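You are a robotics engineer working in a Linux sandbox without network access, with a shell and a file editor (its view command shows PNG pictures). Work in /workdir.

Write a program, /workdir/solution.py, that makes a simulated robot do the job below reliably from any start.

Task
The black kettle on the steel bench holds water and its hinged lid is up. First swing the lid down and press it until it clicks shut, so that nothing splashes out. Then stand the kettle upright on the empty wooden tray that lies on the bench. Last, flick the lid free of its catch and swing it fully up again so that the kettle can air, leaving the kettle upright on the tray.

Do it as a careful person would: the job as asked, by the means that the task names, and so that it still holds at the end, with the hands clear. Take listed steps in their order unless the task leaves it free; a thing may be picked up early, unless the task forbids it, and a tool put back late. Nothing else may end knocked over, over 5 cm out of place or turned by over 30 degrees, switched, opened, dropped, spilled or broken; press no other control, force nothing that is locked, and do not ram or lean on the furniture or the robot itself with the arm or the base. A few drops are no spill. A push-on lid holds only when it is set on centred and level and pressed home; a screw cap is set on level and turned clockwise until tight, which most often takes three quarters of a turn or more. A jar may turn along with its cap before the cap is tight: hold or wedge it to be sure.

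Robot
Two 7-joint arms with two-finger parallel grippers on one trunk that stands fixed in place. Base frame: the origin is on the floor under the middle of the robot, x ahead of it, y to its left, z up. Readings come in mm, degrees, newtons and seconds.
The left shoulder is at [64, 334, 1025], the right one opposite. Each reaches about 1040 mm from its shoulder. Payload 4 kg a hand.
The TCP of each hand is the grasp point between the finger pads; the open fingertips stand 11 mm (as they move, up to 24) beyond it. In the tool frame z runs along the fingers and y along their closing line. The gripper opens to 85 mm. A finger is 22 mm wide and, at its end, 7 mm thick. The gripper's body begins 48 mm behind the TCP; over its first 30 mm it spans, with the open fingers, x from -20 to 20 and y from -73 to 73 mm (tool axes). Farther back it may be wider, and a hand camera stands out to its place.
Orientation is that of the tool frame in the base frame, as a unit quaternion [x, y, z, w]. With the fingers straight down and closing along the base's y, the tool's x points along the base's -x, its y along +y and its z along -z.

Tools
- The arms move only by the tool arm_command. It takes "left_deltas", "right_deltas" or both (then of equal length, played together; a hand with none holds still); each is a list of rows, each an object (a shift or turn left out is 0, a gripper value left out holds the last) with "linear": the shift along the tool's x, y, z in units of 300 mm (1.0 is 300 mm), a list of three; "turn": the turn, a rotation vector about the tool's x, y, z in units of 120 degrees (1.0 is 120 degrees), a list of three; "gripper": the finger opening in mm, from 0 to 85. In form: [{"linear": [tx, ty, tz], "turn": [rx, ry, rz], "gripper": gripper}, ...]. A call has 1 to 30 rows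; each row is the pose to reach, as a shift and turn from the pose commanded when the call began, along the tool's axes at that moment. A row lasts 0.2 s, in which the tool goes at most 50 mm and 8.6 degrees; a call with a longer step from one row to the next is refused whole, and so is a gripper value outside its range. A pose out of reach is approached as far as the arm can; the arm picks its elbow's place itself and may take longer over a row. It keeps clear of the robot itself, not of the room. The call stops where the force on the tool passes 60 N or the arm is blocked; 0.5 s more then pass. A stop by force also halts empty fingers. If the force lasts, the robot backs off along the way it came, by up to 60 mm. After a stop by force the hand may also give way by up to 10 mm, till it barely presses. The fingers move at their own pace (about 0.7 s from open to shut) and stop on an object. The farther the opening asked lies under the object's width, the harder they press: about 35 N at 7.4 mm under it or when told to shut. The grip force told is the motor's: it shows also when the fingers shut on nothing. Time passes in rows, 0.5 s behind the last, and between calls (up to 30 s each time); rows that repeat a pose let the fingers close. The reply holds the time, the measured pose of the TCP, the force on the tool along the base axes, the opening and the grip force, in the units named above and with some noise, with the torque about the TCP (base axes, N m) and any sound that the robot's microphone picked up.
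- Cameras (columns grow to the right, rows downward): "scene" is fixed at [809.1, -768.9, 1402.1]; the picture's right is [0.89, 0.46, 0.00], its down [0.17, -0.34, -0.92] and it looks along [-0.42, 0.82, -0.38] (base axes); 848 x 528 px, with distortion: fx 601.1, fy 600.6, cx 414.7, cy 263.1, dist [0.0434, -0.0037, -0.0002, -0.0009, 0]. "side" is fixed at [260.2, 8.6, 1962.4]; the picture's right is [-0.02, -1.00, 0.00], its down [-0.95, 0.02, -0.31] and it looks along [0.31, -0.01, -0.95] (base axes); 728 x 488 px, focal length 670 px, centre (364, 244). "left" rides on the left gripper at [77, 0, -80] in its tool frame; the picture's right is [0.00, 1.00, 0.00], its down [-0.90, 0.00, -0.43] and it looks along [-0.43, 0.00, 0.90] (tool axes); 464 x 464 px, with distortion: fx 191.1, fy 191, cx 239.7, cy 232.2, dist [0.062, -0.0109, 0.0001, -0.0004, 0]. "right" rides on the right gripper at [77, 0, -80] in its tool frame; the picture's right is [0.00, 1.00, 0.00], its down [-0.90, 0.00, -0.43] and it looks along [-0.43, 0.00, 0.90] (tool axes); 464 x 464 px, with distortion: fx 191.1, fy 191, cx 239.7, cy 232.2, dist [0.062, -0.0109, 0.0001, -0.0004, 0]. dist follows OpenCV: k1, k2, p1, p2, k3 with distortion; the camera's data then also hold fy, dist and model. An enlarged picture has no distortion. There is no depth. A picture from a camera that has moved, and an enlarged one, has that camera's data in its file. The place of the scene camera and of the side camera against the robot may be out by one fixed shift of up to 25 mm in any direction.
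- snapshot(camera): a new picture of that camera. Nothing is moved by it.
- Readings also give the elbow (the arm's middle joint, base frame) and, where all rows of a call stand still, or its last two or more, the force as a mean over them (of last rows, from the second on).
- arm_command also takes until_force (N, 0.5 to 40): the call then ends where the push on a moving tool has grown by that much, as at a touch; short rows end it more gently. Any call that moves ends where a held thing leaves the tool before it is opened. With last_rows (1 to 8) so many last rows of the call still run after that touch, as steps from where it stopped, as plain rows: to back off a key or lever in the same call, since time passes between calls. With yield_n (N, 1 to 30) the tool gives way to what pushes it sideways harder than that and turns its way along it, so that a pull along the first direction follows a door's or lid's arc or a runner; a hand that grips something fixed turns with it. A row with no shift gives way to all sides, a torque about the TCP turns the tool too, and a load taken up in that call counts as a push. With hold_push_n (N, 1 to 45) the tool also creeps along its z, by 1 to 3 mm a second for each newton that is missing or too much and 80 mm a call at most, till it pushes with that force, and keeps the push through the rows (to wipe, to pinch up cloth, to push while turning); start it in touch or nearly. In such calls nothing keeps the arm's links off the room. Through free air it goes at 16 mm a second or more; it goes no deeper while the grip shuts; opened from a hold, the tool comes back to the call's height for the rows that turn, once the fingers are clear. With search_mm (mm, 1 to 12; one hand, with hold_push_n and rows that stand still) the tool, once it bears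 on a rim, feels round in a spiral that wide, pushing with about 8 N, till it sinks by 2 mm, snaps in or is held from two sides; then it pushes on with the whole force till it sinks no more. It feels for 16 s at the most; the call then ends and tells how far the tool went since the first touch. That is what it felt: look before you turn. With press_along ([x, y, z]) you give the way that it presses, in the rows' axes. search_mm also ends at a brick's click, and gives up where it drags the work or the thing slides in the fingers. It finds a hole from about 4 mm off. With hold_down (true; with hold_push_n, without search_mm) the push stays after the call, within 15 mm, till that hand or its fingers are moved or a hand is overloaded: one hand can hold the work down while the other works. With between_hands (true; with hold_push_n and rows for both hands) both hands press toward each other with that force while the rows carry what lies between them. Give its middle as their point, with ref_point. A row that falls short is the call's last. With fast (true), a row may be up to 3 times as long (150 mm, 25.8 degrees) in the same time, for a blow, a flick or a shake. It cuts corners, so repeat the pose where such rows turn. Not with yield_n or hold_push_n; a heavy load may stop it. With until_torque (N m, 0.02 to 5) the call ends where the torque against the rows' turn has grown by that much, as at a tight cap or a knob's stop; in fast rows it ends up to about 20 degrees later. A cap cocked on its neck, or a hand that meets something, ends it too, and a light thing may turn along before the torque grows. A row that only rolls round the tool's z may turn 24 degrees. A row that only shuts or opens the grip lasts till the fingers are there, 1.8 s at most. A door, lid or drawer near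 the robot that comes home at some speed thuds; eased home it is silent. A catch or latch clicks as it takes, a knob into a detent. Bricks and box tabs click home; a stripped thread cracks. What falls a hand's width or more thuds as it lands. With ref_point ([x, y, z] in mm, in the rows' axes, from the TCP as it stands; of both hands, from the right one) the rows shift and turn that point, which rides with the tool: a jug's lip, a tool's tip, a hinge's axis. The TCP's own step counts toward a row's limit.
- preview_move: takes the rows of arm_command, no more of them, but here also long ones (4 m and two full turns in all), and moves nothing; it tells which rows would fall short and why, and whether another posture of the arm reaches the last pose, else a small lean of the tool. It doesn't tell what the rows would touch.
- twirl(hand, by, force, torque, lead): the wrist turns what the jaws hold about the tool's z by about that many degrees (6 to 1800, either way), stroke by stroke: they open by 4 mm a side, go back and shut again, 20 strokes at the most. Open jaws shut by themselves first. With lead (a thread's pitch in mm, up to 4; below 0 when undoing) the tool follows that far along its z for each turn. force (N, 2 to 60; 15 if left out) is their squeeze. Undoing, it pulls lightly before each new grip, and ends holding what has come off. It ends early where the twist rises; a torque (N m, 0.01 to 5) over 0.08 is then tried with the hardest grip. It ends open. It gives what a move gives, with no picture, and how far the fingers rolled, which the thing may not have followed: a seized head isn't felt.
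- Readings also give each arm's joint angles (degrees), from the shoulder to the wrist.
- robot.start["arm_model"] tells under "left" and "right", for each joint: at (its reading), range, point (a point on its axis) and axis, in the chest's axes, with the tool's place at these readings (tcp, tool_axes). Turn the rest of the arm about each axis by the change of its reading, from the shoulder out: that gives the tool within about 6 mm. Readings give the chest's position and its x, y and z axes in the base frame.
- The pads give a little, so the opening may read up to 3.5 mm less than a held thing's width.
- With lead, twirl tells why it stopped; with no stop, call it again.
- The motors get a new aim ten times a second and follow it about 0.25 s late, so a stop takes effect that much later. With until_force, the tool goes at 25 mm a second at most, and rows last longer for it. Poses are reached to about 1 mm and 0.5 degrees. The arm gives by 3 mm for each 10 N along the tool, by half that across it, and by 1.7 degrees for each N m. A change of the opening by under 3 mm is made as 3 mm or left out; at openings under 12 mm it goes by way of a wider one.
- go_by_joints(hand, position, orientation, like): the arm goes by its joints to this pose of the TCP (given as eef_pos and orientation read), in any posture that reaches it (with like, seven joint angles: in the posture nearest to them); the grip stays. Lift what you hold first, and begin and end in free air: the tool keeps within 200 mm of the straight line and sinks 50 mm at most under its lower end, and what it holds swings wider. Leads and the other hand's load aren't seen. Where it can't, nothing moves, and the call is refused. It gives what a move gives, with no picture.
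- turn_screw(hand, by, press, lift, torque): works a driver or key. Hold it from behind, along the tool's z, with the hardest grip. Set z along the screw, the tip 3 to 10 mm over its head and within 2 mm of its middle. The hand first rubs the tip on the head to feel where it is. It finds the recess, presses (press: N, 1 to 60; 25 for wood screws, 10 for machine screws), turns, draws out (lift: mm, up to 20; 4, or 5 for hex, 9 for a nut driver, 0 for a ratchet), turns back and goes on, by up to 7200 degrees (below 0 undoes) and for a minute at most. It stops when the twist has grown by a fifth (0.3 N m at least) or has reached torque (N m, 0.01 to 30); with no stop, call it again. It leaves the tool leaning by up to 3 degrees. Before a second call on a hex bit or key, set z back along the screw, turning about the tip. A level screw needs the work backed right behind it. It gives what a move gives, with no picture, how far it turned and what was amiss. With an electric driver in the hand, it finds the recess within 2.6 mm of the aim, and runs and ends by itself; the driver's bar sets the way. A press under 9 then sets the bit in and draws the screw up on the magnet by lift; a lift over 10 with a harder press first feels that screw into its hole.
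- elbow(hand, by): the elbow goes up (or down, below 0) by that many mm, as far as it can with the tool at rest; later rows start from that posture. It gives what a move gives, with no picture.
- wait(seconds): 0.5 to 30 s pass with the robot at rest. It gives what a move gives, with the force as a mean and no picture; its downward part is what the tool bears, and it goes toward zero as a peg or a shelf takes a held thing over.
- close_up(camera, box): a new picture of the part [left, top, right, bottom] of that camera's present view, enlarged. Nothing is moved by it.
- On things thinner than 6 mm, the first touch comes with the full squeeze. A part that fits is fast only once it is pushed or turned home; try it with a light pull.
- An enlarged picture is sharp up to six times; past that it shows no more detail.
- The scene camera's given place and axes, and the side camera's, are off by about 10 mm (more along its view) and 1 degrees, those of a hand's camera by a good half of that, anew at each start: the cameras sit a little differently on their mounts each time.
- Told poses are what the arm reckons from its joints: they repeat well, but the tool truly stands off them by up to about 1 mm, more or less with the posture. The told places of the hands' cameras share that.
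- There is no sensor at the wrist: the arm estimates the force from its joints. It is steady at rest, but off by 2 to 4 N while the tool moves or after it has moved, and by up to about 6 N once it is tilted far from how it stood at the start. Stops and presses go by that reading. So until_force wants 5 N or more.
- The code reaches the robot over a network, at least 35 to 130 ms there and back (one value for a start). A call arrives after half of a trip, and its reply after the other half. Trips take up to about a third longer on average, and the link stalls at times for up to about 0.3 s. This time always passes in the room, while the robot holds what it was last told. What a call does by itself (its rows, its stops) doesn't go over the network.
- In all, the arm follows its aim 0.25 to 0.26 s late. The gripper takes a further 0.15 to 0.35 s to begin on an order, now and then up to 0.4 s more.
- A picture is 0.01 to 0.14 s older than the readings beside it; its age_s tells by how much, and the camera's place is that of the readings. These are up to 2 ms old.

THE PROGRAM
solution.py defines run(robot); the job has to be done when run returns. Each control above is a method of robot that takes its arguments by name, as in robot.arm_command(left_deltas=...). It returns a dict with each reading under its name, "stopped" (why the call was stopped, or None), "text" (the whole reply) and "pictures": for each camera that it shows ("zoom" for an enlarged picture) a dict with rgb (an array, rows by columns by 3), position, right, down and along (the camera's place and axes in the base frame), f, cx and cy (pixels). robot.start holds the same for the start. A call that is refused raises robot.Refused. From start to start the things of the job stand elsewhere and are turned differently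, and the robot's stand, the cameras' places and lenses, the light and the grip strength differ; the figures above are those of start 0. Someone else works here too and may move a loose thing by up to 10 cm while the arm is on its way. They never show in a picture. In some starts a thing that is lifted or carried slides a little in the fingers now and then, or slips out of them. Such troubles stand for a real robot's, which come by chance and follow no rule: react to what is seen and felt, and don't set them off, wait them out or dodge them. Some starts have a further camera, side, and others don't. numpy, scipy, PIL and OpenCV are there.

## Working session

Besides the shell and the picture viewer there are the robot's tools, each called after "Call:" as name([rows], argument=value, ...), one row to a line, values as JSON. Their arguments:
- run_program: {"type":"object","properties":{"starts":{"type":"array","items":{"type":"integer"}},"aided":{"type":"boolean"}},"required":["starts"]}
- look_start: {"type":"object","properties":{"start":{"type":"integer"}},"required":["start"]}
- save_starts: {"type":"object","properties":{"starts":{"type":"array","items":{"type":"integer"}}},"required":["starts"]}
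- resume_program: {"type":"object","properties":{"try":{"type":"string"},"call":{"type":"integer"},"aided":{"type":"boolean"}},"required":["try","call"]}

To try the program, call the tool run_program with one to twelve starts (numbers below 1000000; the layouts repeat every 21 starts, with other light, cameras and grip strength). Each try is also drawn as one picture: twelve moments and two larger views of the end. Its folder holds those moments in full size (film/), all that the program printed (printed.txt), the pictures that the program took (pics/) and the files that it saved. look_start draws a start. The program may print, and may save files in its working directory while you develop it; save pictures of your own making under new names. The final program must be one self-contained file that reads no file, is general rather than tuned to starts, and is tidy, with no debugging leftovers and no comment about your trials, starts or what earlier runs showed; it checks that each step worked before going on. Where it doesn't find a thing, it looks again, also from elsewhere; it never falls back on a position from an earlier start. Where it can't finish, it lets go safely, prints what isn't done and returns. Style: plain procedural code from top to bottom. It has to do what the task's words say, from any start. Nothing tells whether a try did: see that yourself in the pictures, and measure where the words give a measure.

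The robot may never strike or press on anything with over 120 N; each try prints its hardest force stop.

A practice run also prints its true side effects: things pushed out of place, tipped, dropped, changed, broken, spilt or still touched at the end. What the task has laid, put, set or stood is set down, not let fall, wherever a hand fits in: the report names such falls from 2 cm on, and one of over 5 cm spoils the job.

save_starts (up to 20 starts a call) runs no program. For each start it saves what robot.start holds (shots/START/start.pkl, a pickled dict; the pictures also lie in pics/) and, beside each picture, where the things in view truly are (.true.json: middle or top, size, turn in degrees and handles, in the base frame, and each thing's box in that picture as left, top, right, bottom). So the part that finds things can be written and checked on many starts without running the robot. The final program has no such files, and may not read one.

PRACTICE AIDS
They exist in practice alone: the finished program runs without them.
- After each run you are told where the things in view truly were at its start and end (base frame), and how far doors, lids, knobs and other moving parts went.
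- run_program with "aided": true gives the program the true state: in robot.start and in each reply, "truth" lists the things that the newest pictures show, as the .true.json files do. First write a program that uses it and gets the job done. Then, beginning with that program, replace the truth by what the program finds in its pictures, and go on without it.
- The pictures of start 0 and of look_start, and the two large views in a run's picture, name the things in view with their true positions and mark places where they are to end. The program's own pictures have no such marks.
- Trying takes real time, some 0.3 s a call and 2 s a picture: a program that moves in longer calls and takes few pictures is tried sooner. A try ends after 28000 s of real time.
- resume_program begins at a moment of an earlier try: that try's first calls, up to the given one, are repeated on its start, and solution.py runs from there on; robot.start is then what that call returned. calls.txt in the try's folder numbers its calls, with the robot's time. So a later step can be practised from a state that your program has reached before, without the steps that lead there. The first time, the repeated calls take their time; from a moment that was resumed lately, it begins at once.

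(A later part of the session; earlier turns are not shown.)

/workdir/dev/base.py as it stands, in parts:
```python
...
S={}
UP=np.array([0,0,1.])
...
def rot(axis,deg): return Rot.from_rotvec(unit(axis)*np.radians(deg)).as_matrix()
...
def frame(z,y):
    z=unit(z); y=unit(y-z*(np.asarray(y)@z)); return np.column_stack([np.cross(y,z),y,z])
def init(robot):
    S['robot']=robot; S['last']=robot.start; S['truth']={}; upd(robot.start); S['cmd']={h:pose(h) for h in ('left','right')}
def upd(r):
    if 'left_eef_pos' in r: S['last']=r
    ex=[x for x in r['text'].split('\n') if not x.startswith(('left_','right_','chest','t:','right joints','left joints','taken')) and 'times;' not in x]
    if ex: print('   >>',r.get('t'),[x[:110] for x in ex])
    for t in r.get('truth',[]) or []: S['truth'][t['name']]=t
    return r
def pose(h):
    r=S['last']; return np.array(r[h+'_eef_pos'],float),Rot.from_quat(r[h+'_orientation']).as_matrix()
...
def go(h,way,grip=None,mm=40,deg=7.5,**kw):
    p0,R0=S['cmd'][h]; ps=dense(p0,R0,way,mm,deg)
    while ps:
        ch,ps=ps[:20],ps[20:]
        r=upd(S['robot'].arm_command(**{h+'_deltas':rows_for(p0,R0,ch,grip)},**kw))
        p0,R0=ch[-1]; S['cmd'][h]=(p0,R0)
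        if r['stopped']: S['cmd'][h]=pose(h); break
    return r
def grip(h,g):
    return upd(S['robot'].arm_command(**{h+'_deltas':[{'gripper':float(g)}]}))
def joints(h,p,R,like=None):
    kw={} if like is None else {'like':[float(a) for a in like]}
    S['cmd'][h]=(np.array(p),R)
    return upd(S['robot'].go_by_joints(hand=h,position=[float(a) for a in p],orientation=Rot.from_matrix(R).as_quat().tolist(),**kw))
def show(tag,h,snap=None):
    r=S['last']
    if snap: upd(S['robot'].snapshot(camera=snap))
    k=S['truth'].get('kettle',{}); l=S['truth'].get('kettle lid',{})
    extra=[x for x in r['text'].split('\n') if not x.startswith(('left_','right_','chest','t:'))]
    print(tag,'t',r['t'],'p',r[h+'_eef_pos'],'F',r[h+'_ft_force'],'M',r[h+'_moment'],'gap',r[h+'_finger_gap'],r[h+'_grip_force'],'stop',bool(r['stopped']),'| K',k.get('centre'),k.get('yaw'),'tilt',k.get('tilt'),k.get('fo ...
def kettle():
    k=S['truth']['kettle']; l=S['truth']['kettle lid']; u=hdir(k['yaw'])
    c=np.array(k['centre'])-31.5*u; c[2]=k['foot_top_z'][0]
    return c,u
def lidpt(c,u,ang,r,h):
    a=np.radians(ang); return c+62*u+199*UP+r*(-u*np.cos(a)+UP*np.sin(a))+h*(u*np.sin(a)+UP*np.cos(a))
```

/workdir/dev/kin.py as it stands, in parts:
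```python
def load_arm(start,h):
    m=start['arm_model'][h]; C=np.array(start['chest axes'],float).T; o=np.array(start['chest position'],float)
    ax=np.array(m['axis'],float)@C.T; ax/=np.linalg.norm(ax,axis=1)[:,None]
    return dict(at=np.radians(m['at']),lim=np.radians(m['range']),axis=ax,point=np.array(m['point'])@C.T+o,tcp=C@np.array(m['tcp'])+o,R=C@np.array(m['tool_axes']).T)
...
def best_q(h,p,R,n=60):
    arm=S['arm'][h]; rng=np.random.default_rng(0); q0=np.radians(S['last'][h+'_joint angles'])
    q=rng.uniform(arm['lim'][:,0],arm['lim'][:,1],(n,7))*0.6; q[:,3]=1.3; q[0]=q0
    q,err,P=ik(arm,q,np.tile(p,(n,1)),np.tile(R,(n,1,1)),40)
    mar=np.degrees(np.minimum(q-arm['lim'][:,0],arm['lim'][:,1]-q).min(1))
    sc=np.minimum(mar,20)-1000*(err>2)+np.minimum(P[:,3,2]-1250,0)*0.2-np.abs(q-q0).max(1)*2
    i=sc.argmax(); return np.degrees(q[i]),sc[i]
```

```bash
cd /workdir; cat > dev/shapefit.py <<'E'
import numpy as np, cv2, pickle, sys
from scipy.spatial.transform import Rotation as Rot
from scipy.optimize import least_squares
P0=dict(r0=78,zb=14,r1=62,zt=196,rf=74,sx=-84,sz=160,sw=28,hr=12,hx=125.5,hz1=181,hz0=40,hc=35,lr=60,lf=112,lz0=-2,lz1=4,lz2=10,kx=74.4,kr=12.5,kz0=20,kz1=29,sr=116,swz=24,px=62,pz=199)
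def ring(r,z,n=72,c=(0,0)):
    a=np.arange(n)*2*np.pi/n; return np.column_stack([c[0]+r*np.cos(a),c[1]+r*np.sin(a),np.full(n,float(z))])
def parts(g,lid):
    g=type('o',(),g); out=[]
    out.append(np.vstack([ring(g.rf,0),ring(g.r0,g.zb),ring(g.r1,g.zt)]))
    rs=g.r0+(g.r1-g.r0)*(g.sz-g.zb)/(g.zt-g.zb)
    out.append(np.array([[g.sx,3,g.zt],[g.sx,-3,g.zt],[g.sx+3,8,g.zt],[g.sx+3,-8,g.zt],[-55,g.sw,g.zt],[-55,-g.sw,g.zt],[-rs,0,g.sz]]))
    a=np.radians(np.linspace(0,90,6)); b=np.arange(24)*2*np.pi/24
    path=[(60,g.hz1,0,1)]+[(g.hx-g.hc+g.hc*np.sin(t),g.hz1-g.hc+g.hc*np.cos(t),np.sin(t),np.cos(t)) for t in a]+[(g.hx-g.hc+g.hc*np.cos(t),g.hz0+g.hc-g.hc*np.sin(t),np.cos(t),-np.sin(t)) for t in a]+[(70,g.hz0,0,-1)]
    rings=[np.column_stack([x+g.hr*nx*np.cos(b),g.hr*np.sin(b),z+g.hr*nz*np.cos(b)]) for x,z,nx,nz in path]
    out+=[np.vstack(p) for p in zip(rings,rings[1:])]
    L=np.vstack([ring(g.lr,g.lz0),ring(g.lr,g.lz1),ring(g.lr*0.5,g.lz2)]); L[:,0]=np.maximum(L[:,0]-62,-g.lf)
    K=np.vstack([ring(g.kr-3,g.kz0,24),ring(g.kr,g.kz0+3,24),ring(g.kr,g.kz1-3,24),ring(g.kr-4,g.kz1,24)])-[g.kx,0,0]
    St=np.vstack([ring(6,0,12),ring(6,g.kz0,12)])-[g.kx,0,0]
    M=Rot.from_euler('y',lid,degrees=True).as_matrix()
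    out+=[p@M.T+[g.px,0,g.pz] for p in (L,K,St)]
    M=Rot.from_euler('z',-60,degrees=True).as_matrix()
    out.append(np.array([[x,y,z] for x in (g.sr-24,g.sr) for y in (-11,11) for z in (g.swz-4,g.swz+2)])@M.T)
    out.append(np.array([[x,y,z] for x in (70,g.sr-20) for y in (-4,4) for z in (g.swz-4,g.swz)])@M.T)
    return out
def proj(cam,X):
    d=(X-cam['o'])@cam['M']; return d[:,:2]/d[:,2:]*cam['f']+cam['c']
def camof(p,corr):
    M=np.column_stack([p['right'],p['down'],p['along']]); u,_,vt=np.linalg.svd(M); M=u@vt
    return dict(o=p['position']+M@corr[:3],M=M@Rot.from_rotvec(np.radians(corr[3:])).as_matrix(),f=p['f'],c=np.array([p['cx'],p['cy']]))
def place(X,k): return X@Rot.from_euler('z',k[3],degrees=True).as_matrix().T+k[:3]
def outline(cam,ps,k,shape,step=4):
    mask=np.zeros(shape,np.uint8); out=[]; off=0
    for X in ps:
        uv=proj(cam,place(X,k)); i=cv2.convexHull(uv.astype(np.float32),returnPoints=False)[:,0]; j=np.roll(i,-1)
        cv2.fillConvexPoly(mask,np.round(uv[i]*16).astype(np.int32),1,shift=4)
        d=uv[j]-uv[i]; l=np.linalg.norm(d,axis=1)+1e-9; cum=np.r_[0,np.cumsum(l)]; s=np.arange(step/2,cum[-1],step); e=np.searchsorted(cum,s)-1; t=(s-cum[e])/l[e]
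        n=d[e][:,::-1]*[1,-1]/l[e,None]
        out.append(np.column_stack([i[e]+off,j[e]+off,t,uv[i[e]]+t[:,None]*d[e],n])); off+=len(X)
    o=np.vstack(out); q=np.round(o[:,3:5]+2.5*o[:,5:7]).astype(int)
    ok=(q>5).all(1)&(q<np.array(shape[::-1])-6).all(1); o=o[ok]; q=q[ok]
    return o[mask[q[:,1],q[:,0]]==0]
def edges(I,o,reach):
    s=np.arange(-reach-1,reach+1.01,0.5); pts=(o[:,None,3:5]+s[None,:,None]*o[:,None,5:7]).astype(np.float32)
    v=cv2.remap(I,pts[...,0],pts[...,1],cv2.INTER_LINEAR,borderMode=cv2.BORDER_REPLICATE)
    g=(v[:,2:]-v[:,:-2]); s=s[1:-1]; gw=g*np.exp(-0.5*(s/reach)**2); b=np.clip(gw.argmax(1),1,len(s)-2); r=np.arange(len(b))
    den=g[r,b-1]-2*g[r,b]+g[r,b+1]; d=s[b]+0.5*np.clip(0.5*(g[r,b-1]-g[r,b+1])/np.minimum(den,-1e-6),-1,1)
    return d,g[r,b]
if __name__=='__main__':
    pics=pickle.load(open('runs/008_start4/pics.pkl','rb'))
    u=np.array([np.cos(np.radians(-104)),np.sin(np.radians(-104))]); k=np.r_[np.array([619,-177])-31.5*u,850,-104]; print(k)
    names=[n for n in P0 if n not in('px','pz')]; x=np.r_[k,np.zeros(7),[P0[n] for n in names]]; x0=x.copy()
    G=lambda x:{**P0,**dict(zip(names,x[11:]))}
    Is=[cv2.GaussianBlur(p['rgb'].astype(np.float32).mean(2),(0,0),0.9) for p in pics]
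    for it,reach in enumerate([16,12,8,6,4,4,3,3,3]):
        obs=[]
        for p,I in zip(pics,Is):
            lid=74.9 if p['tag']=='open' else 0
            o=outline(camof(p,x[4:10]),parts(G(x),lid),x[:4],I.shape); d,g=edges(I,o,reach); ok=g>1.5
            obs.append((p,lid,o[ok],o[ok,3:5]+d[ok,None]*o[ok,5:7]))
        def res(x):
            r=[]; XX={l:place(np.vstack(parts(G(x),l)),x[:4]) for l in (0,74.9)}
            for p,lid,o,t in obs:
                X=XX[lid]; Y=X[o[:,0].astype(int)]*(1-o[:,2:3])+X[o[:,1].astype(int)]*o[:,2:3]
                r.append(((proj(camof(p,x[4:10]),Y)-t)*o[:,5:7]).sum(1)+x[10])
            w=np.r_[0.01,0.01,5,0.01,[0.1]*3,[1]*3,10,np.full(len(names),10 if it<2 else 0.2)]
            return np.r_[np.concatenate(r),(x-x0)*w]
        s=least_squares(res,x,loss='cauchy',f_scale=reach/5,max_nfev=10); x=s.x; print(it,np.round(x[:11],2),np.median(np.abs(s.fun)))
    print({n:round(float(v),1) for n,v in G(x).items()})
    ims=[]
    for p in pics:
        lid=74.9 if p['tag']=='open' else 0
        im=cv2.resize((255*(p['rgb']/255)**0.6).astype(np.uint8),None,fx=1.3,fy=1.3)
        for q in outline(camof(p,x[4:10]),parts(G(x),lid),x[:4],(464,464))[:,3:5]: im[int((q[1]+.5)*1.3),int((q[0]+.5)*1.3)]=(255,0,0)
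        ims.append(im)
    cv2.imwrite('pics/z.png',np.vstack([np.hstack([ims[i] for i in r]) for r in ([0,1,3],[4,7,8])])[...,::-1])
E
time python3 dev/shapefit.py
```

```text
[ 626.62053971 -146.43568462  850.         -104.        ]
0 [ 6.2585e+02 -1.4625e+02  8.4961e+02 -1.0392e+02 -3.7700e+00  7.9100e+00
  6.7700e+00  3.4000e-01  3.7000e-01  1.1000e-01  3.0000e-01] 1.1554264337900422
1 [ 6.2581e+02 -1.4627e+02  8.5007e+02 -1.0379e+02 -3.2900e+00  7.1200e+00
  7.4000e+00  2.1000e-01  3.9000e-01 -1.0000e-01  5.9000e-01] 0.8914271806607154
2 [ 6.2588e+02 -1.4626e+02  8.5026e+02 -1.0380e+02 -3.3300e+00  6.9400e+00
  7.7100e+00  2.1000e-01  4.0000e-01 -1.0000e-01  5.6000e-01] 0.7939218905297605
3 [ 6.2587e+02 -1.4627e+02  8.5038e+02 -1.0381e+02 -3.4000e+00  7.1500e+00
  7.7800e+00  2.5000e-01  4.0000e-01 -9.0000e-02  4.4000e-01] 0.7458827171679101
4 [ 6.2585e+02 -1.4633e+02  8.5065e+02 -1.0381e+02 -3.4800e+00  7.5800e+00
  7.4700e+00  2.9000e-01  4.2000e-01 -9.0000e-02  4.3000e-01] 0.6879516850145402
5 [ 6.2583e+02 -1.4629e+02  8.5062e+02 -1.0379e+02 -3.5400e+00  7.6700e+00
  7.3800e+00  2.9000e-01  4.2000e-01 -8.0000e-02  4.6000e-01] 0.696904389142986
6 [ 6.2586e+02 -1.4633e+02  8.5071e+02 -1.0380e+02 -3.4700e+00  7.8600e+00
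  7.3400e+00  3.2000e-01  4.2000e-01 -9.0000e-02  4.8000e-01] 0.6648314367160177
7 [ 6.2583e+02 -1.4636e+02  8.5080e+02 -1.0379e+02 -3.5400e+00  7.8900e+00
  7.2900e+00  3.2000e-01  4.4000e-01 -9.0000e-02  4.9000e-01] 0.6561308732290354
8 [ 6.2585e+02 -1.4636e+02  8.5081e+02 -1.0378e+02 -3.4500e+00  7.6900e+00
  7.5000e+00  3.0000e-01  4.3000e-01 -1.1000e-01  5.0000e-01] 0.6436681473679935
{'r0': 79.6, 'zb': 6.2, 'r1': 59.6, 'zt': 193.4, 'rf': 77.5, 'sx': -76.0, 'sz': 141.9, 'sw': 25.8, 'hr': 11.1, 'hx': 124.9, 'hz1': 180.0, 'hz0': 39.9, 'hc': 29.8, 'lr': 58.9, 'lf': 103.8, 'lz0': -3.6, 'lz1': 2.0, 'lz2': 10.1, 'kx': 75.3, 'kr': 11.7, 'kz0': 18.3, 'kz1': 28.1, 'sr': 122.5, 'swz': 21.8, 'px': 62.0, 'pz': 199.0}
real	0m8.198s
user	0m13.733s
sys	0m0.240s
```

View /workdir/pics/z.png

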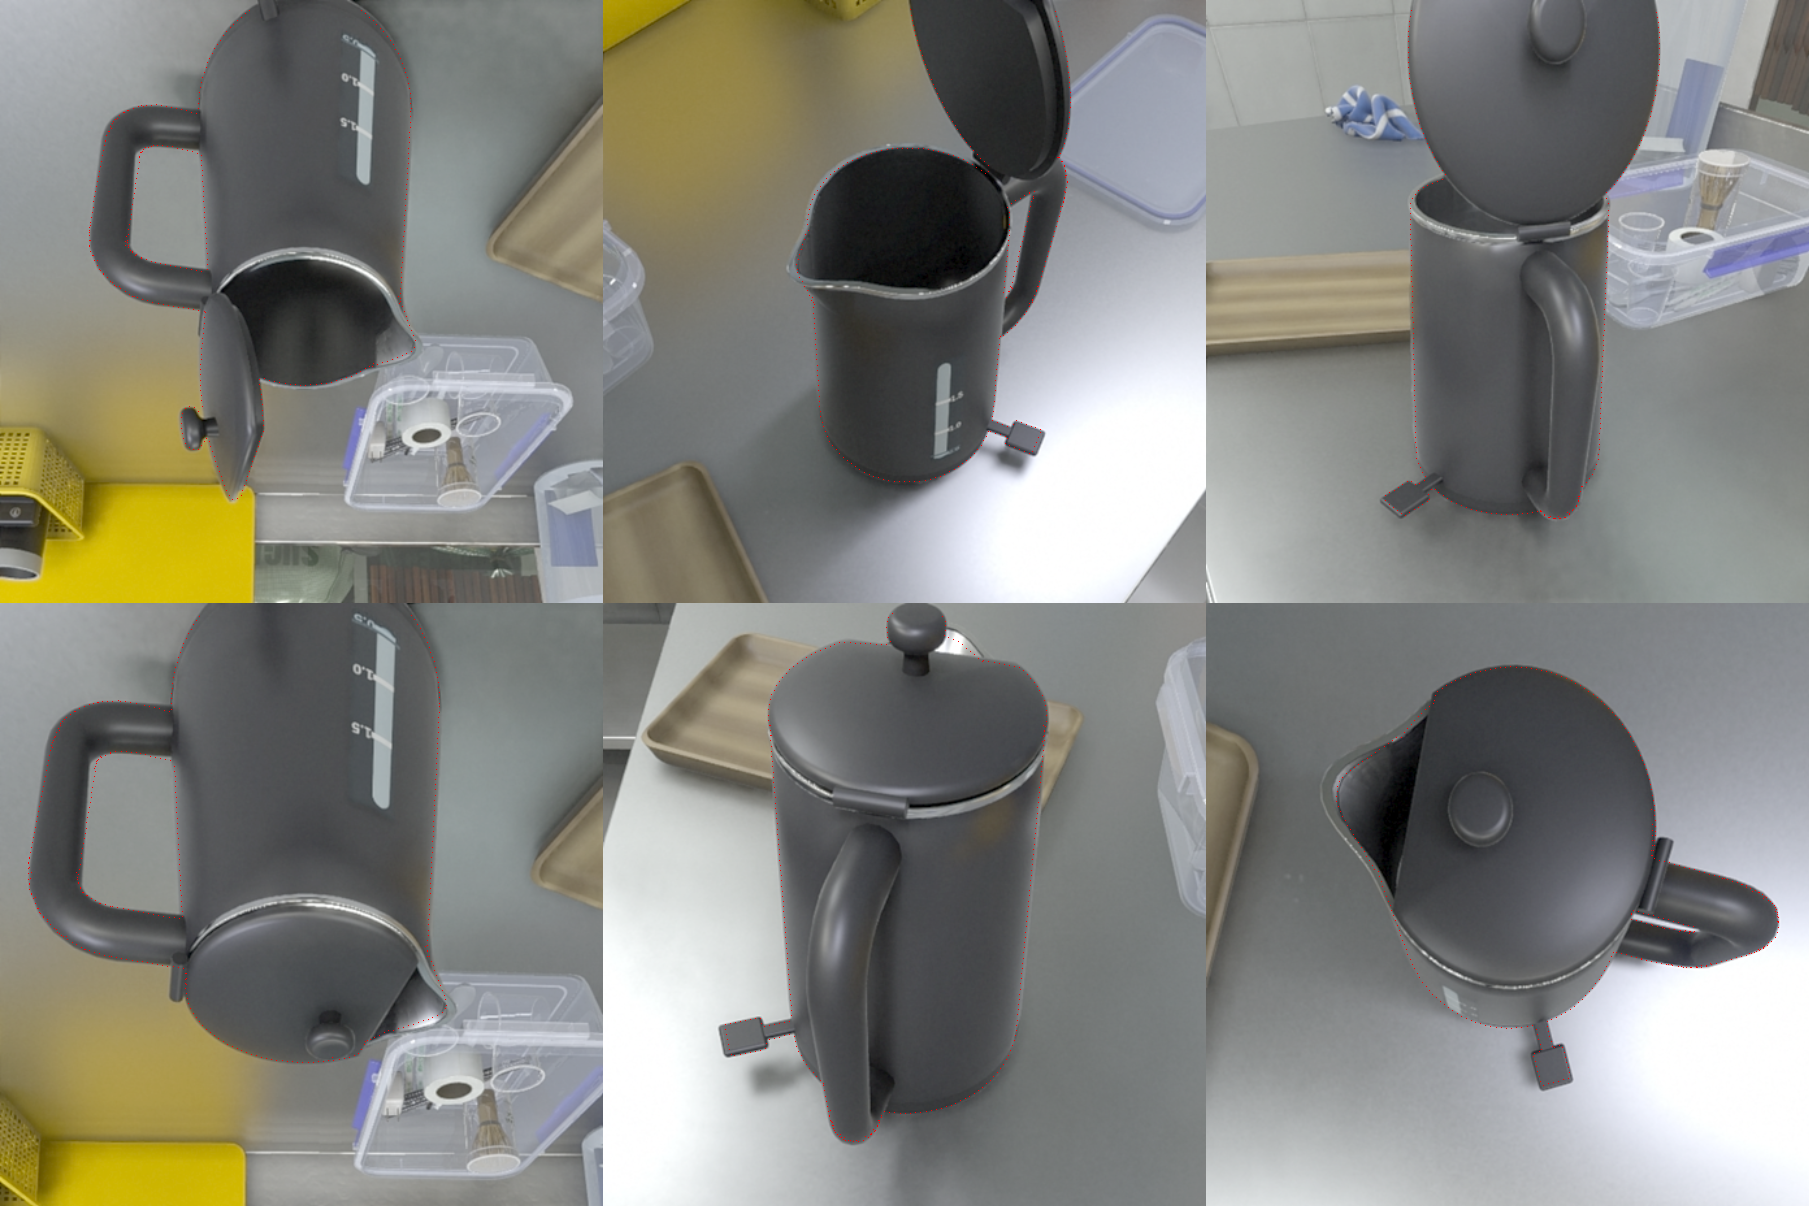

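```bash
cd /workdir; python3 - <<'E'
s=open('dev/shapefit.py').read()
s=s.replace("P0=dict(r0=78,zb=14,r1=62,zt=196,rf=74,sx=-84,sz=160,sw=28,hr=12,hx=125.5,hz1=181,hz0=40,hc=35,lr=60,lf=112,lz0=-2,lz1=4,lz2=10,kx=74.4,kr=12.5,kz0=20,kz1=29,sr=116,swz=24,px=62,pz=199)",
"P0=dict(r0=78,zb=12,r1=60,zt=194,rf=77,rm=70,sx=-78,sz=150,sw=26,hr=12,hy=12,hx=125,hz1=180,hz0=40,hc=30,hc0=28,lr=59,lc=62,lf=104,lz0=-3,lz1=2,lz2=10,kx=75,kr=12,kz0=18,kz1=28,sr=122,swz=22,px=62,pz=199)")
s=s.replace("ring(g.r0,g.zb),ring(g.r1,g.zt)","ring(g.r0,g.zb),ring(g.rm,100),ring(g.r1,g.zt)")
s=s.replace("(g.hx-g.hc+g.hc*np.cos(t),g.hz0+g.hc-g.hc*np.sin(t)","(g.hx-g.hc0+g.hc0*np.cos(t),g.hz0+g.hc0-g.hc0*np.sin(t)")
s=s.replace("g.hr*np.sin(b)","g.hy*np.sin(b)").replace("L[:,0]-62","L[:,0]-g.lc")
s=s.replace("np.round(x[:11],2)","np.round(x[:11],2).tolist()")
open('dev/shapefit.py','w').write(s)
E
python3 dev/shapefit.py | tail -2
cat > dev/e3.py <<'E'
def loopgrip(c,u,side,gam,psi,dl,top=146):
    v=np.cross(UP,u); zh=rot(UP,dl)@(side*v); n=rot(UP,dl)@u
    g,b=np.radians(gam),np.radians(psi)
    z=zh*np.cos(g)-UP*np.sin(g); w=zh*np.sin(g)+UP*np.cos(g)
    x=n*np.sin(b)+w*np.cos(b); R=np.column_stack([x,np.cross(z,x),z])
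    gap=(25+22*np.sin(b))/np.cos(b); L=gap*np.sin(b)+22*np.cos(b)
    return c+125*u+(top-L/2/np.cos(g))*UP-2*z,R,gap
def run(robot):
    init(robot); h='right'; S['arm']={k:load_arm(robot.start,k) for k in ('left','right')}
    p,R=pose('left'); go('left',[(np.array([330,450,1260.]),R)])
    c,u=kettle(); v=np.cross(UP,u)
    R=frame([0.5,0,-1],[0,1,0]); z=R[:,2]
    p=lidpt(c,u,75,74,70)-20*z; go(h,[(p+100*UP,R),(p,R)],grip=0)
    go(h,[(lidpt(c,u,75,74,20)-22*z,R)],mm=10); show('shut',h,'scene'); go(h,[(p+130*UP,R)],grip=85)
    first=True
    for gam,psi,top in [(0,40,146),(20,35,140),(30,30,135),(20,20,140),(40,20,130),(10,45,144)]:
        c,u=kettle(); g,R,gap=loopgrip(c,u,1,gam,psi,0,top); z=R[:,2]
        if first:
            q,sc=best_q(h,g-80*z+150*UP,R); print(q,sc); joints(h,g-80*z+150*UP,R,q); first=False
        go(h,[(g-80*z,R)],grip=min(85,gap+18)); go(h,[(g,R)],mm=15);upd(robot.wait(seconds=0.5)); show(f'--at {gam} {psi} {gap:.0f}',h,'scene')
        grip(h,0); upd(robot.wait(seconds=0.5)); show('gripped',h,'scene')
        go(h,[(g+60*UP,R)],mm=8); upd(robot.wait(seconds=0.5));show('lifted',h,'scene')
        print('tool tilt',np.degrees(Rot.from_matrix(pose(h)[1]@R.T).as_rotvec()),pose(h)[0]-g)
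        upd(robot.close_up(camera='scene',box=[150,200,500,528])); upd(robot.snapshot(camera='right'))
        go(h,[(g+60*UP+np.array([0,80,0]),R),(g+60*UP,R)],mm=20); upd(robot.wait(seconds=5)); show('waited',h,'scene')
        go(h,[(g,R)],mm=8); grip(h,min(85,gap+18)); show('down',h,'scene')
        go(h,[(g-80*z,R)])
E
cat dev/base.py dev/kin.py dev/e3.py > solution.py
```

```text
8 [625.79, -146.37, 850.6, -103.83, -3.53, 8.12, 7.74, 0.37, 0.42, -0.07, 0.5] 0.6193268867073235
{'r0': 79.0, 'zb': 4.2, 'r1': 59.3, 'zt': 193.8, 'rf': 77.2, 'rm': 69.9, 'sx': -75.9, 'sz': 143.5, 'sw': 26.0, 'hr': 11.1, 'hy': 11.0, 'hx': 125.0, 'hz1': 180.7, 'hz0': 42.8, 'hc': 31.1, 'hc0': 24.7, 'lr': 58.7, 'lc': 61.9, 'lf': 104.0, 'lz0': -3.6, 'lz1': 2.2, 'lz2': 10.0, 'kx': 75.3, 'kr': 11.8, 'kz0': 18.5, 'kz1': 28.1, 'sr': 122.5, 'swz': 22.0, 'px': 62.0, 'pz': 199.0}
```

Call:
run_program(starts=[16], aided=true)

```text
start 16: the program ran to its end; ended at 188 s after 120 calls; force stops 0; side effects: none; picture: runs/009_start16/film.png
truly, at the start (base frame, mm): kettle lid middle [697.0, -337.0, 1105.0], turned to 74.9 degrees (shut 0.0, open 82.0); kettle middle [694.0, -322.0, 948.0], turned -84.0 degrees; wood tray top [574.0, 262.0, 856.0], turned -103.0 degrees; kettle switch middle [601.0, -357.0, 872.0], turned to 0.0 degrees (shut 0.0, open 14.0)
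truly, at the end (base frame, mm): kettle lid middle [708.0, -302.0, 1049.0], turned to -0.0 degrees (shut 0.0, open 82.0); kettle middle [710.0, -330.0, 948.0], turned -86.0 degrees; wood tray top [574.0, 262.0, 856.0], turned -103.0 degrees; kettle switch middle [615.0, -360.0, 872.0], turned to 0.0 degrees (shut 0.0, open 14.0); clip box lid middle [750.0, -650.0, 856.0], turned 0.0 degrees; right bench drawer middle [611.0, -700.0, 724.0], slid to 0.0 (shut 0.0, open 340.0)
truly, parts that move: kettle lid turns from 0 (shut) to 82 (open) degrees: 74.9 at the start, -0 to 74.9 on the way, -0 at the end; kettle switch turns from 0 (shut) to 14 (open) degrees: 0 at the start, 0 to 0 on the way, 0 at the end; right bench drawer slides from 0 (shut) to 340 (open) mm: 0 at the start, 0 to 0 on the way, 0 at the end
4.3, 4.7, 2.3] M [-0.3, 0.57, -0.25] gap 33.6 20.3 stop False | K [698.0, -326.0, 948.0] -82.0 tilt 0 [850.0, 1046.0] lid -0.0
lifted t 116.9 p [708.6, -417.6, 1034.0] F [6.7, 1.6, -14.8] M [-1.07, 0.3, -0.19] gap 42.0 20.5 stop False | K [699.0, -333.0, 988.0] -84.0 tilt 10 [870.0, 1106.0] lid -0.0
tool tilt [-0.  -0.   0.1] [ 0.1  0.4 60.6]
waited t 125.3 p [708.3, -418.6, 1034.1] F [6.8, 2.3, -15.1] M [-1.21, 0.41, -0.08] gap 42.8 20.5 stop False | K [699.0, -335.0, 987.0] -84.0 tilt 11 [868.0, 1106.0] lid -0.0
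down t 130.5 p [708.9, -419.1, 980.8] F [5.0, 2.8, 1.6] M [0.18, 0.72, -0.24] gap 52.7 0.1 stop False | K [702.0, -327.0, 948.0] -84.0 tilt 0 [850.0, 1046.0] lid -0.0
--at 40 20 35 t 137.0 p [709.8, -419.7, 959.9] F [6.5, 1.8, -0.5] M [0.08, 0.75, -0.08] gap 52.7 0.1 stop False | K [702.0, -327.0, 948.0] -84.0 tilt 0 [850.0, 1046.0] lid -0.0
gripped t 139.9 p [710.9, -419.9, 960.4] F [4.7, 3.2, -0.4] M [-0.57, 0.55, -0.11] gap 34.4 20.2 stop False | K [702.0, -327.0, 948.0] -84.0 tilt 0 [850.0, 1046.0] lid -0.0
lifted t 144.3 p [710.1, -421.6, 1021.1] F [3.9, 0.7, -14.6] M [-1.38, 0.38, 0.04] gap 41.6 20.9 stop False | K [702.0, -332.0, 994.0] -85.0 tilt 8 [878.0, 1110.0] lid -0.0
tool tilt [-0.3 -0.   0.2] [-0.1 -1.5 61. ]
waited t 153.5 p [709.9, -420.0, 1019.7] F [4.6, 0.9, -12.1] M [-1.18, 0.72, 0.14] gap 43.3 20.5 stop False | K [702.0, -331.0, 990.0] -85.0 tilt 10 [871.0, 1108.0] lid -0.0
down t 158.8 p [710.5, -422.1, 968.1] F [7.1, 1.1, 1.4] M [0.16, 0.8, 0.04] gap 52.7 0.1 stop False | K [708.0, -330.0, 948.0] -87.0 tilt 0 [850.0, 1046.0] lid -0.0
--at 10 45 57 t 165.8 p [711.2, -423.8, 965.4] F [6.9, 2.8, 1.5] M [0.2, 0.52, -0.35] gap 76.0 0.1 stop False | K [708.0, -330.0, 948.0] -87.0 tilt 0 [850.0, 1046.0] lid -0.0
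gripped t 169.7 p [711.2, -423.8, 966.0] F [5.5, 0.4, 1.8] M [-0.7, 0.47, -0.25] gap 54.8 20.3 stop False | K [708.0, -331.0, 949.0] -86.0 tilt 1 [849.0, 1048.0] lid -0.0
lifted t 173.9 p [711.2, -423.5, 1025.7] F [6.7, 3.2, -15.9] M [-1.32, 0.29, -0.49] gap 54.8 20.3 stop False | K [710.0, -331.0, 1011.0] -87.0 tilt 3 [908.0, 1114.0] lid -0.0
tool tilt [-0.2  0.   0.1] [ 0.3 -0.  59.8]
waited t 182.3 p [711.0, -423.0, 1025.2] F [6.2, 1.5, -14.7] M [-1.13, 0.36, -0.26] gap 54.8 20.1 stop False | K [709.0, -330.0, 1011.0] -86.0 tilt 3 [908.0, 1114.0] lid -0.0
down t 186.8 p [710.3, -423.5, 965.6] F [7.1, 4.0, 0.5] M [0.38, 0.44, -0.49] gap 75.6 0.1 stop False | K [710.0, -330.0, 948.0] -86.0 tilt 0 [850.0, 1046.0] lid -0.0
```

```bash
cd /workdir; cat runs/009_start16/printed.txt | cut -c1-200 | head -24
```

```text
   >> 9.5 ['heard: click']
shut t 9.5 p [687.1, -352.4, 1145.0] F [3.9, 0.1, -0.4] M [0.16, 0.55, 0.09] gap 0.0 16.8 stop False | K [694.0, -322.0, 948.0] -84.0 tilt 0 [850.0, 1046.0] lid -0.0
   >> 12.2 ['right hand out of reach, approached as far as the arm can: row 4 (row 4: joint 7 at its end (1 is at the shoul']
[-58.   29.9 -41.7 133.6  28.7 -60.8 -33.5] 3.795402566124494
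--at 0 40 51 t 29.4 p [702.2, -415.2, 971.6] F [5.0, 3.1, -1.5] M [0.42, -0.07, -0.27] gap 69.3 0.1 stop False | K [694.0, -322.0, 948.0] -84.0 tilt 0 [850.0, 1046.0] lid -0.0
gripped t 32.3 p [701.9, -415.1, 971.8] F [7.5, 1.9, 2.2] M [-0.22, -0.06, -0.18] gap 49.6 19.9 stop False | K [695.0, -324.0, 948.0] -83.0 tilt 1 [849.0, 1048.0] lid -0.0
lifted t 36.5 p [701.8, -415.4, 1030.6] F [6.7, 3.7, -14.9] M [-1.05, 0.15, -0.36] gap 49.6 19.6 stop False | K [695.0, -323.0, 1009.0] -84.0 tilt 2 [907.0, 1110.0] lid -0.0
tool tilt [-0.   0.2  0.2] [ 0.  -0.2 59.4]
waited t 45.0 p [701.6, -415.3, 1030.4] F [6.5, 2.3, -13.5] M [-1.07, 0.26, -0.29] gap 50.0 18.9 stop False | K [694.0, -323.0, 1008.0] -83.0 tilt 2 [907.0, 1110.0] lid -0.0
down t 49.5 p [701.4, -414.9, 970.9] F [7.5, 4.3, 0.7] M [0.44, 0.28, -0.41] gap 69.3 0.0 stop False | K [695.0, -323.0, 948.0] -84.0 tilt 0 [850.0, 1046.0] lid -0.0
--at 20 35 46 t 55.0 p [702.7, -416.2, 967.3] F [4.9, 1.8, 0.3] M [0.26, 0.45, -0.09] gap 64.5 0.0 stop False | K [695.0, -323.0, 948.0] -84.0 tilt 0 [850.0, 1046.0] lid -0.0
gripped t 58.1 p [702.6, -416.3, 967.1] F [5.3, 4.3, 1.1] M [-0.55, 0.11, -0.3] gap 44.3 19.3 stop False | K [695.0, -324.0, 948.0] -83.0 tilt 1 [849.0, 1048.0] lid -0.0
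lifted t 61.7 p [703.0, -417.8, 1026.3] F [6.4, 0.7, -14.8] M [-1.33, 0.24, -0.16] gap 45.6 20.9 stop False | K [695.0, -325.0, 1007.0] -84.0 tilt 1 [907.0, 1107.0] lid -0.0
tool tilt [-0.1  0.2 -0.1] [ 0.1 -1.6 59.2]
waited t 70.7 p [703.2, -415.8, 1026.9] F [5.3, 1.3, -15.8] M [-1.36, -0.1, -0.06] gap 45.6 21.1 stop False | K [696.0, -324.0, 1008.0] -84.0 tilt 1 [908.0, 1107.0] lid -0.0
down t 75.9 p [702.1, -416.3, 966.6] F [5.1, 3.0, 0.0] M [0.42, 0.5, -0.32] gap 64.0 0.1 stop False | K [696.0, -324.0, 948.0] -83.0 tilt 0 [850.0, 1046.0] lid -0.0
--at 30 30 42 t 81.6 p [705.1, -417.2, 962.4] F [5.0, 2.7, 2.5] M [-0.07, 0.68, -0.12] gap 60.1 0.1 stop False | K [696.0, -324.0, 948.0] -83.0 tilt 0 [850.0, 1046.0] lid -0.0
gripped t 84.8 p [705.8, -417.2, 963.2] F [4.9, 2.4, 0.0] M [-0.72, 0.23, 0.0] gap 40.3 19.3 stop False | K [696.0, -325.0, 948.0] -83.0 tilt 0 [849.0, 1047.0] lid -0.0
lifted t 89.1 p [705.1, -415.9, 1023.3] F [6.0, 1.8, -13.9] M [-1.45, 0.51, -0.11] gap 42.8 20.8 stop False | K [695.0, -324.0, 1005.0] -83.0 tilt 1 [904.0, 1106.0] lid -0.0
tool tilt [-0.2 -0.  -0.3] [-0.6  1.1 60.3]
waited t 98.0 p [705.8, -416.6, 1022.4] F [4.8, 1.4, -14.4] M [-1.53, 0.28, -0.02] gap 43.7 20.4 stop False | K [696.0, -325.0, 1003.0] -83.0 tilt 2 [901.0, 1105.0] lid -0.0
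down t 103.2 p [705.8, -418.0, 966.8] F [4.1, 1.3, -0.2] M [0.21, 0.35, -0.15] gap 59.2 0.1 stop False | K [699.0, -325.0, 948.0] -83.0 tilt 0 [850.0, 1046.0] lid -0.0
--at 20 20 35 t 109.6 p [708.6, -418.1, 973.5] F [6.5, 0.4, 1.0] M [0.17, 0.62, 0.04] gap 52.5 0.1 stop False | K [699.0, -325.0, 948.0] -83.0 tilt 0 [850.0, 1046.0] lid -0.0
gripped t 112.5 p [708.8, -417.1, 974.0] F [4.3, 4.7, 2.3] M [-0.3, 0.57, -0.25] gap 33.6 20.3 stop False | K [698.0, -326.0, 948.0] -82.0 tilt 0 [850.0, 1046.0] lid -0.0
```

```bash
cd /workdir; python3 - <<'E'
from PIL import Image
import glob
fs=sorted(glob.glob(f'/workdir/runs/009_start16/pics/*zoom.png')); gs=sorted(glob.glob(f'/workdir/runs/009_start16/pics/*right.png'))[1:]
M=Image.new('RGB',(500*3,311+464))
for i,k in enumerate([0,1,2]):
    im=Image.open(fs[k]).resize((500,311)).point(lambda v:int(255*(v/255)**0.6)); M.paste(im,(500*i,0))
    im=Image.open(gs[k]).point(lambda v:int(255*(v/255)**0.6)); M.paste(im,(500*i,311))
M.save('/workdir/pics/z.png')
E
python3 - <<'E'
import pickle,json,numpy as np,cv2
ims=[]
for s in range(21):
    d=pickle.load(open(f'/workdir/shots/{s}/start.pkl','rb')); p=d['pictures']['side']
    xs,ys=np.meshgrid(np.arange(1150,250,-4.),np.arange(700,-800,-4.),indexing='ij')
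    X=np.stack([xs,ys,np.full_like(xs,870)],-1)-p['position']; w=X@p['along']
    im=cv2.remap(p['rgb'],(p['cx']+p['f']*(X@p['right'])/w).astype('f4'),(p['cy']+p['f']*(X@p['down'])/w).astype('f4'),1)
    im=(255*(im/255)**0.7).astype('u1')
    for x in (400,600,800): im[(1150-x)//4,::4]=(255,0,0)
    im[::4,175]=(255,0,0); cv2.putText(im,str(s),(5,20),0,0.7,(0,255,0),2); ims.append(im)
ims+=[ims[0]*0]*3
cv2.imwrite('/workdir/pics/top.png',np.vstack([np.hstack(ims[i:i+4]) for i in range(0,24,4)])[...,::-1])
E
```

```text
(no output)
```

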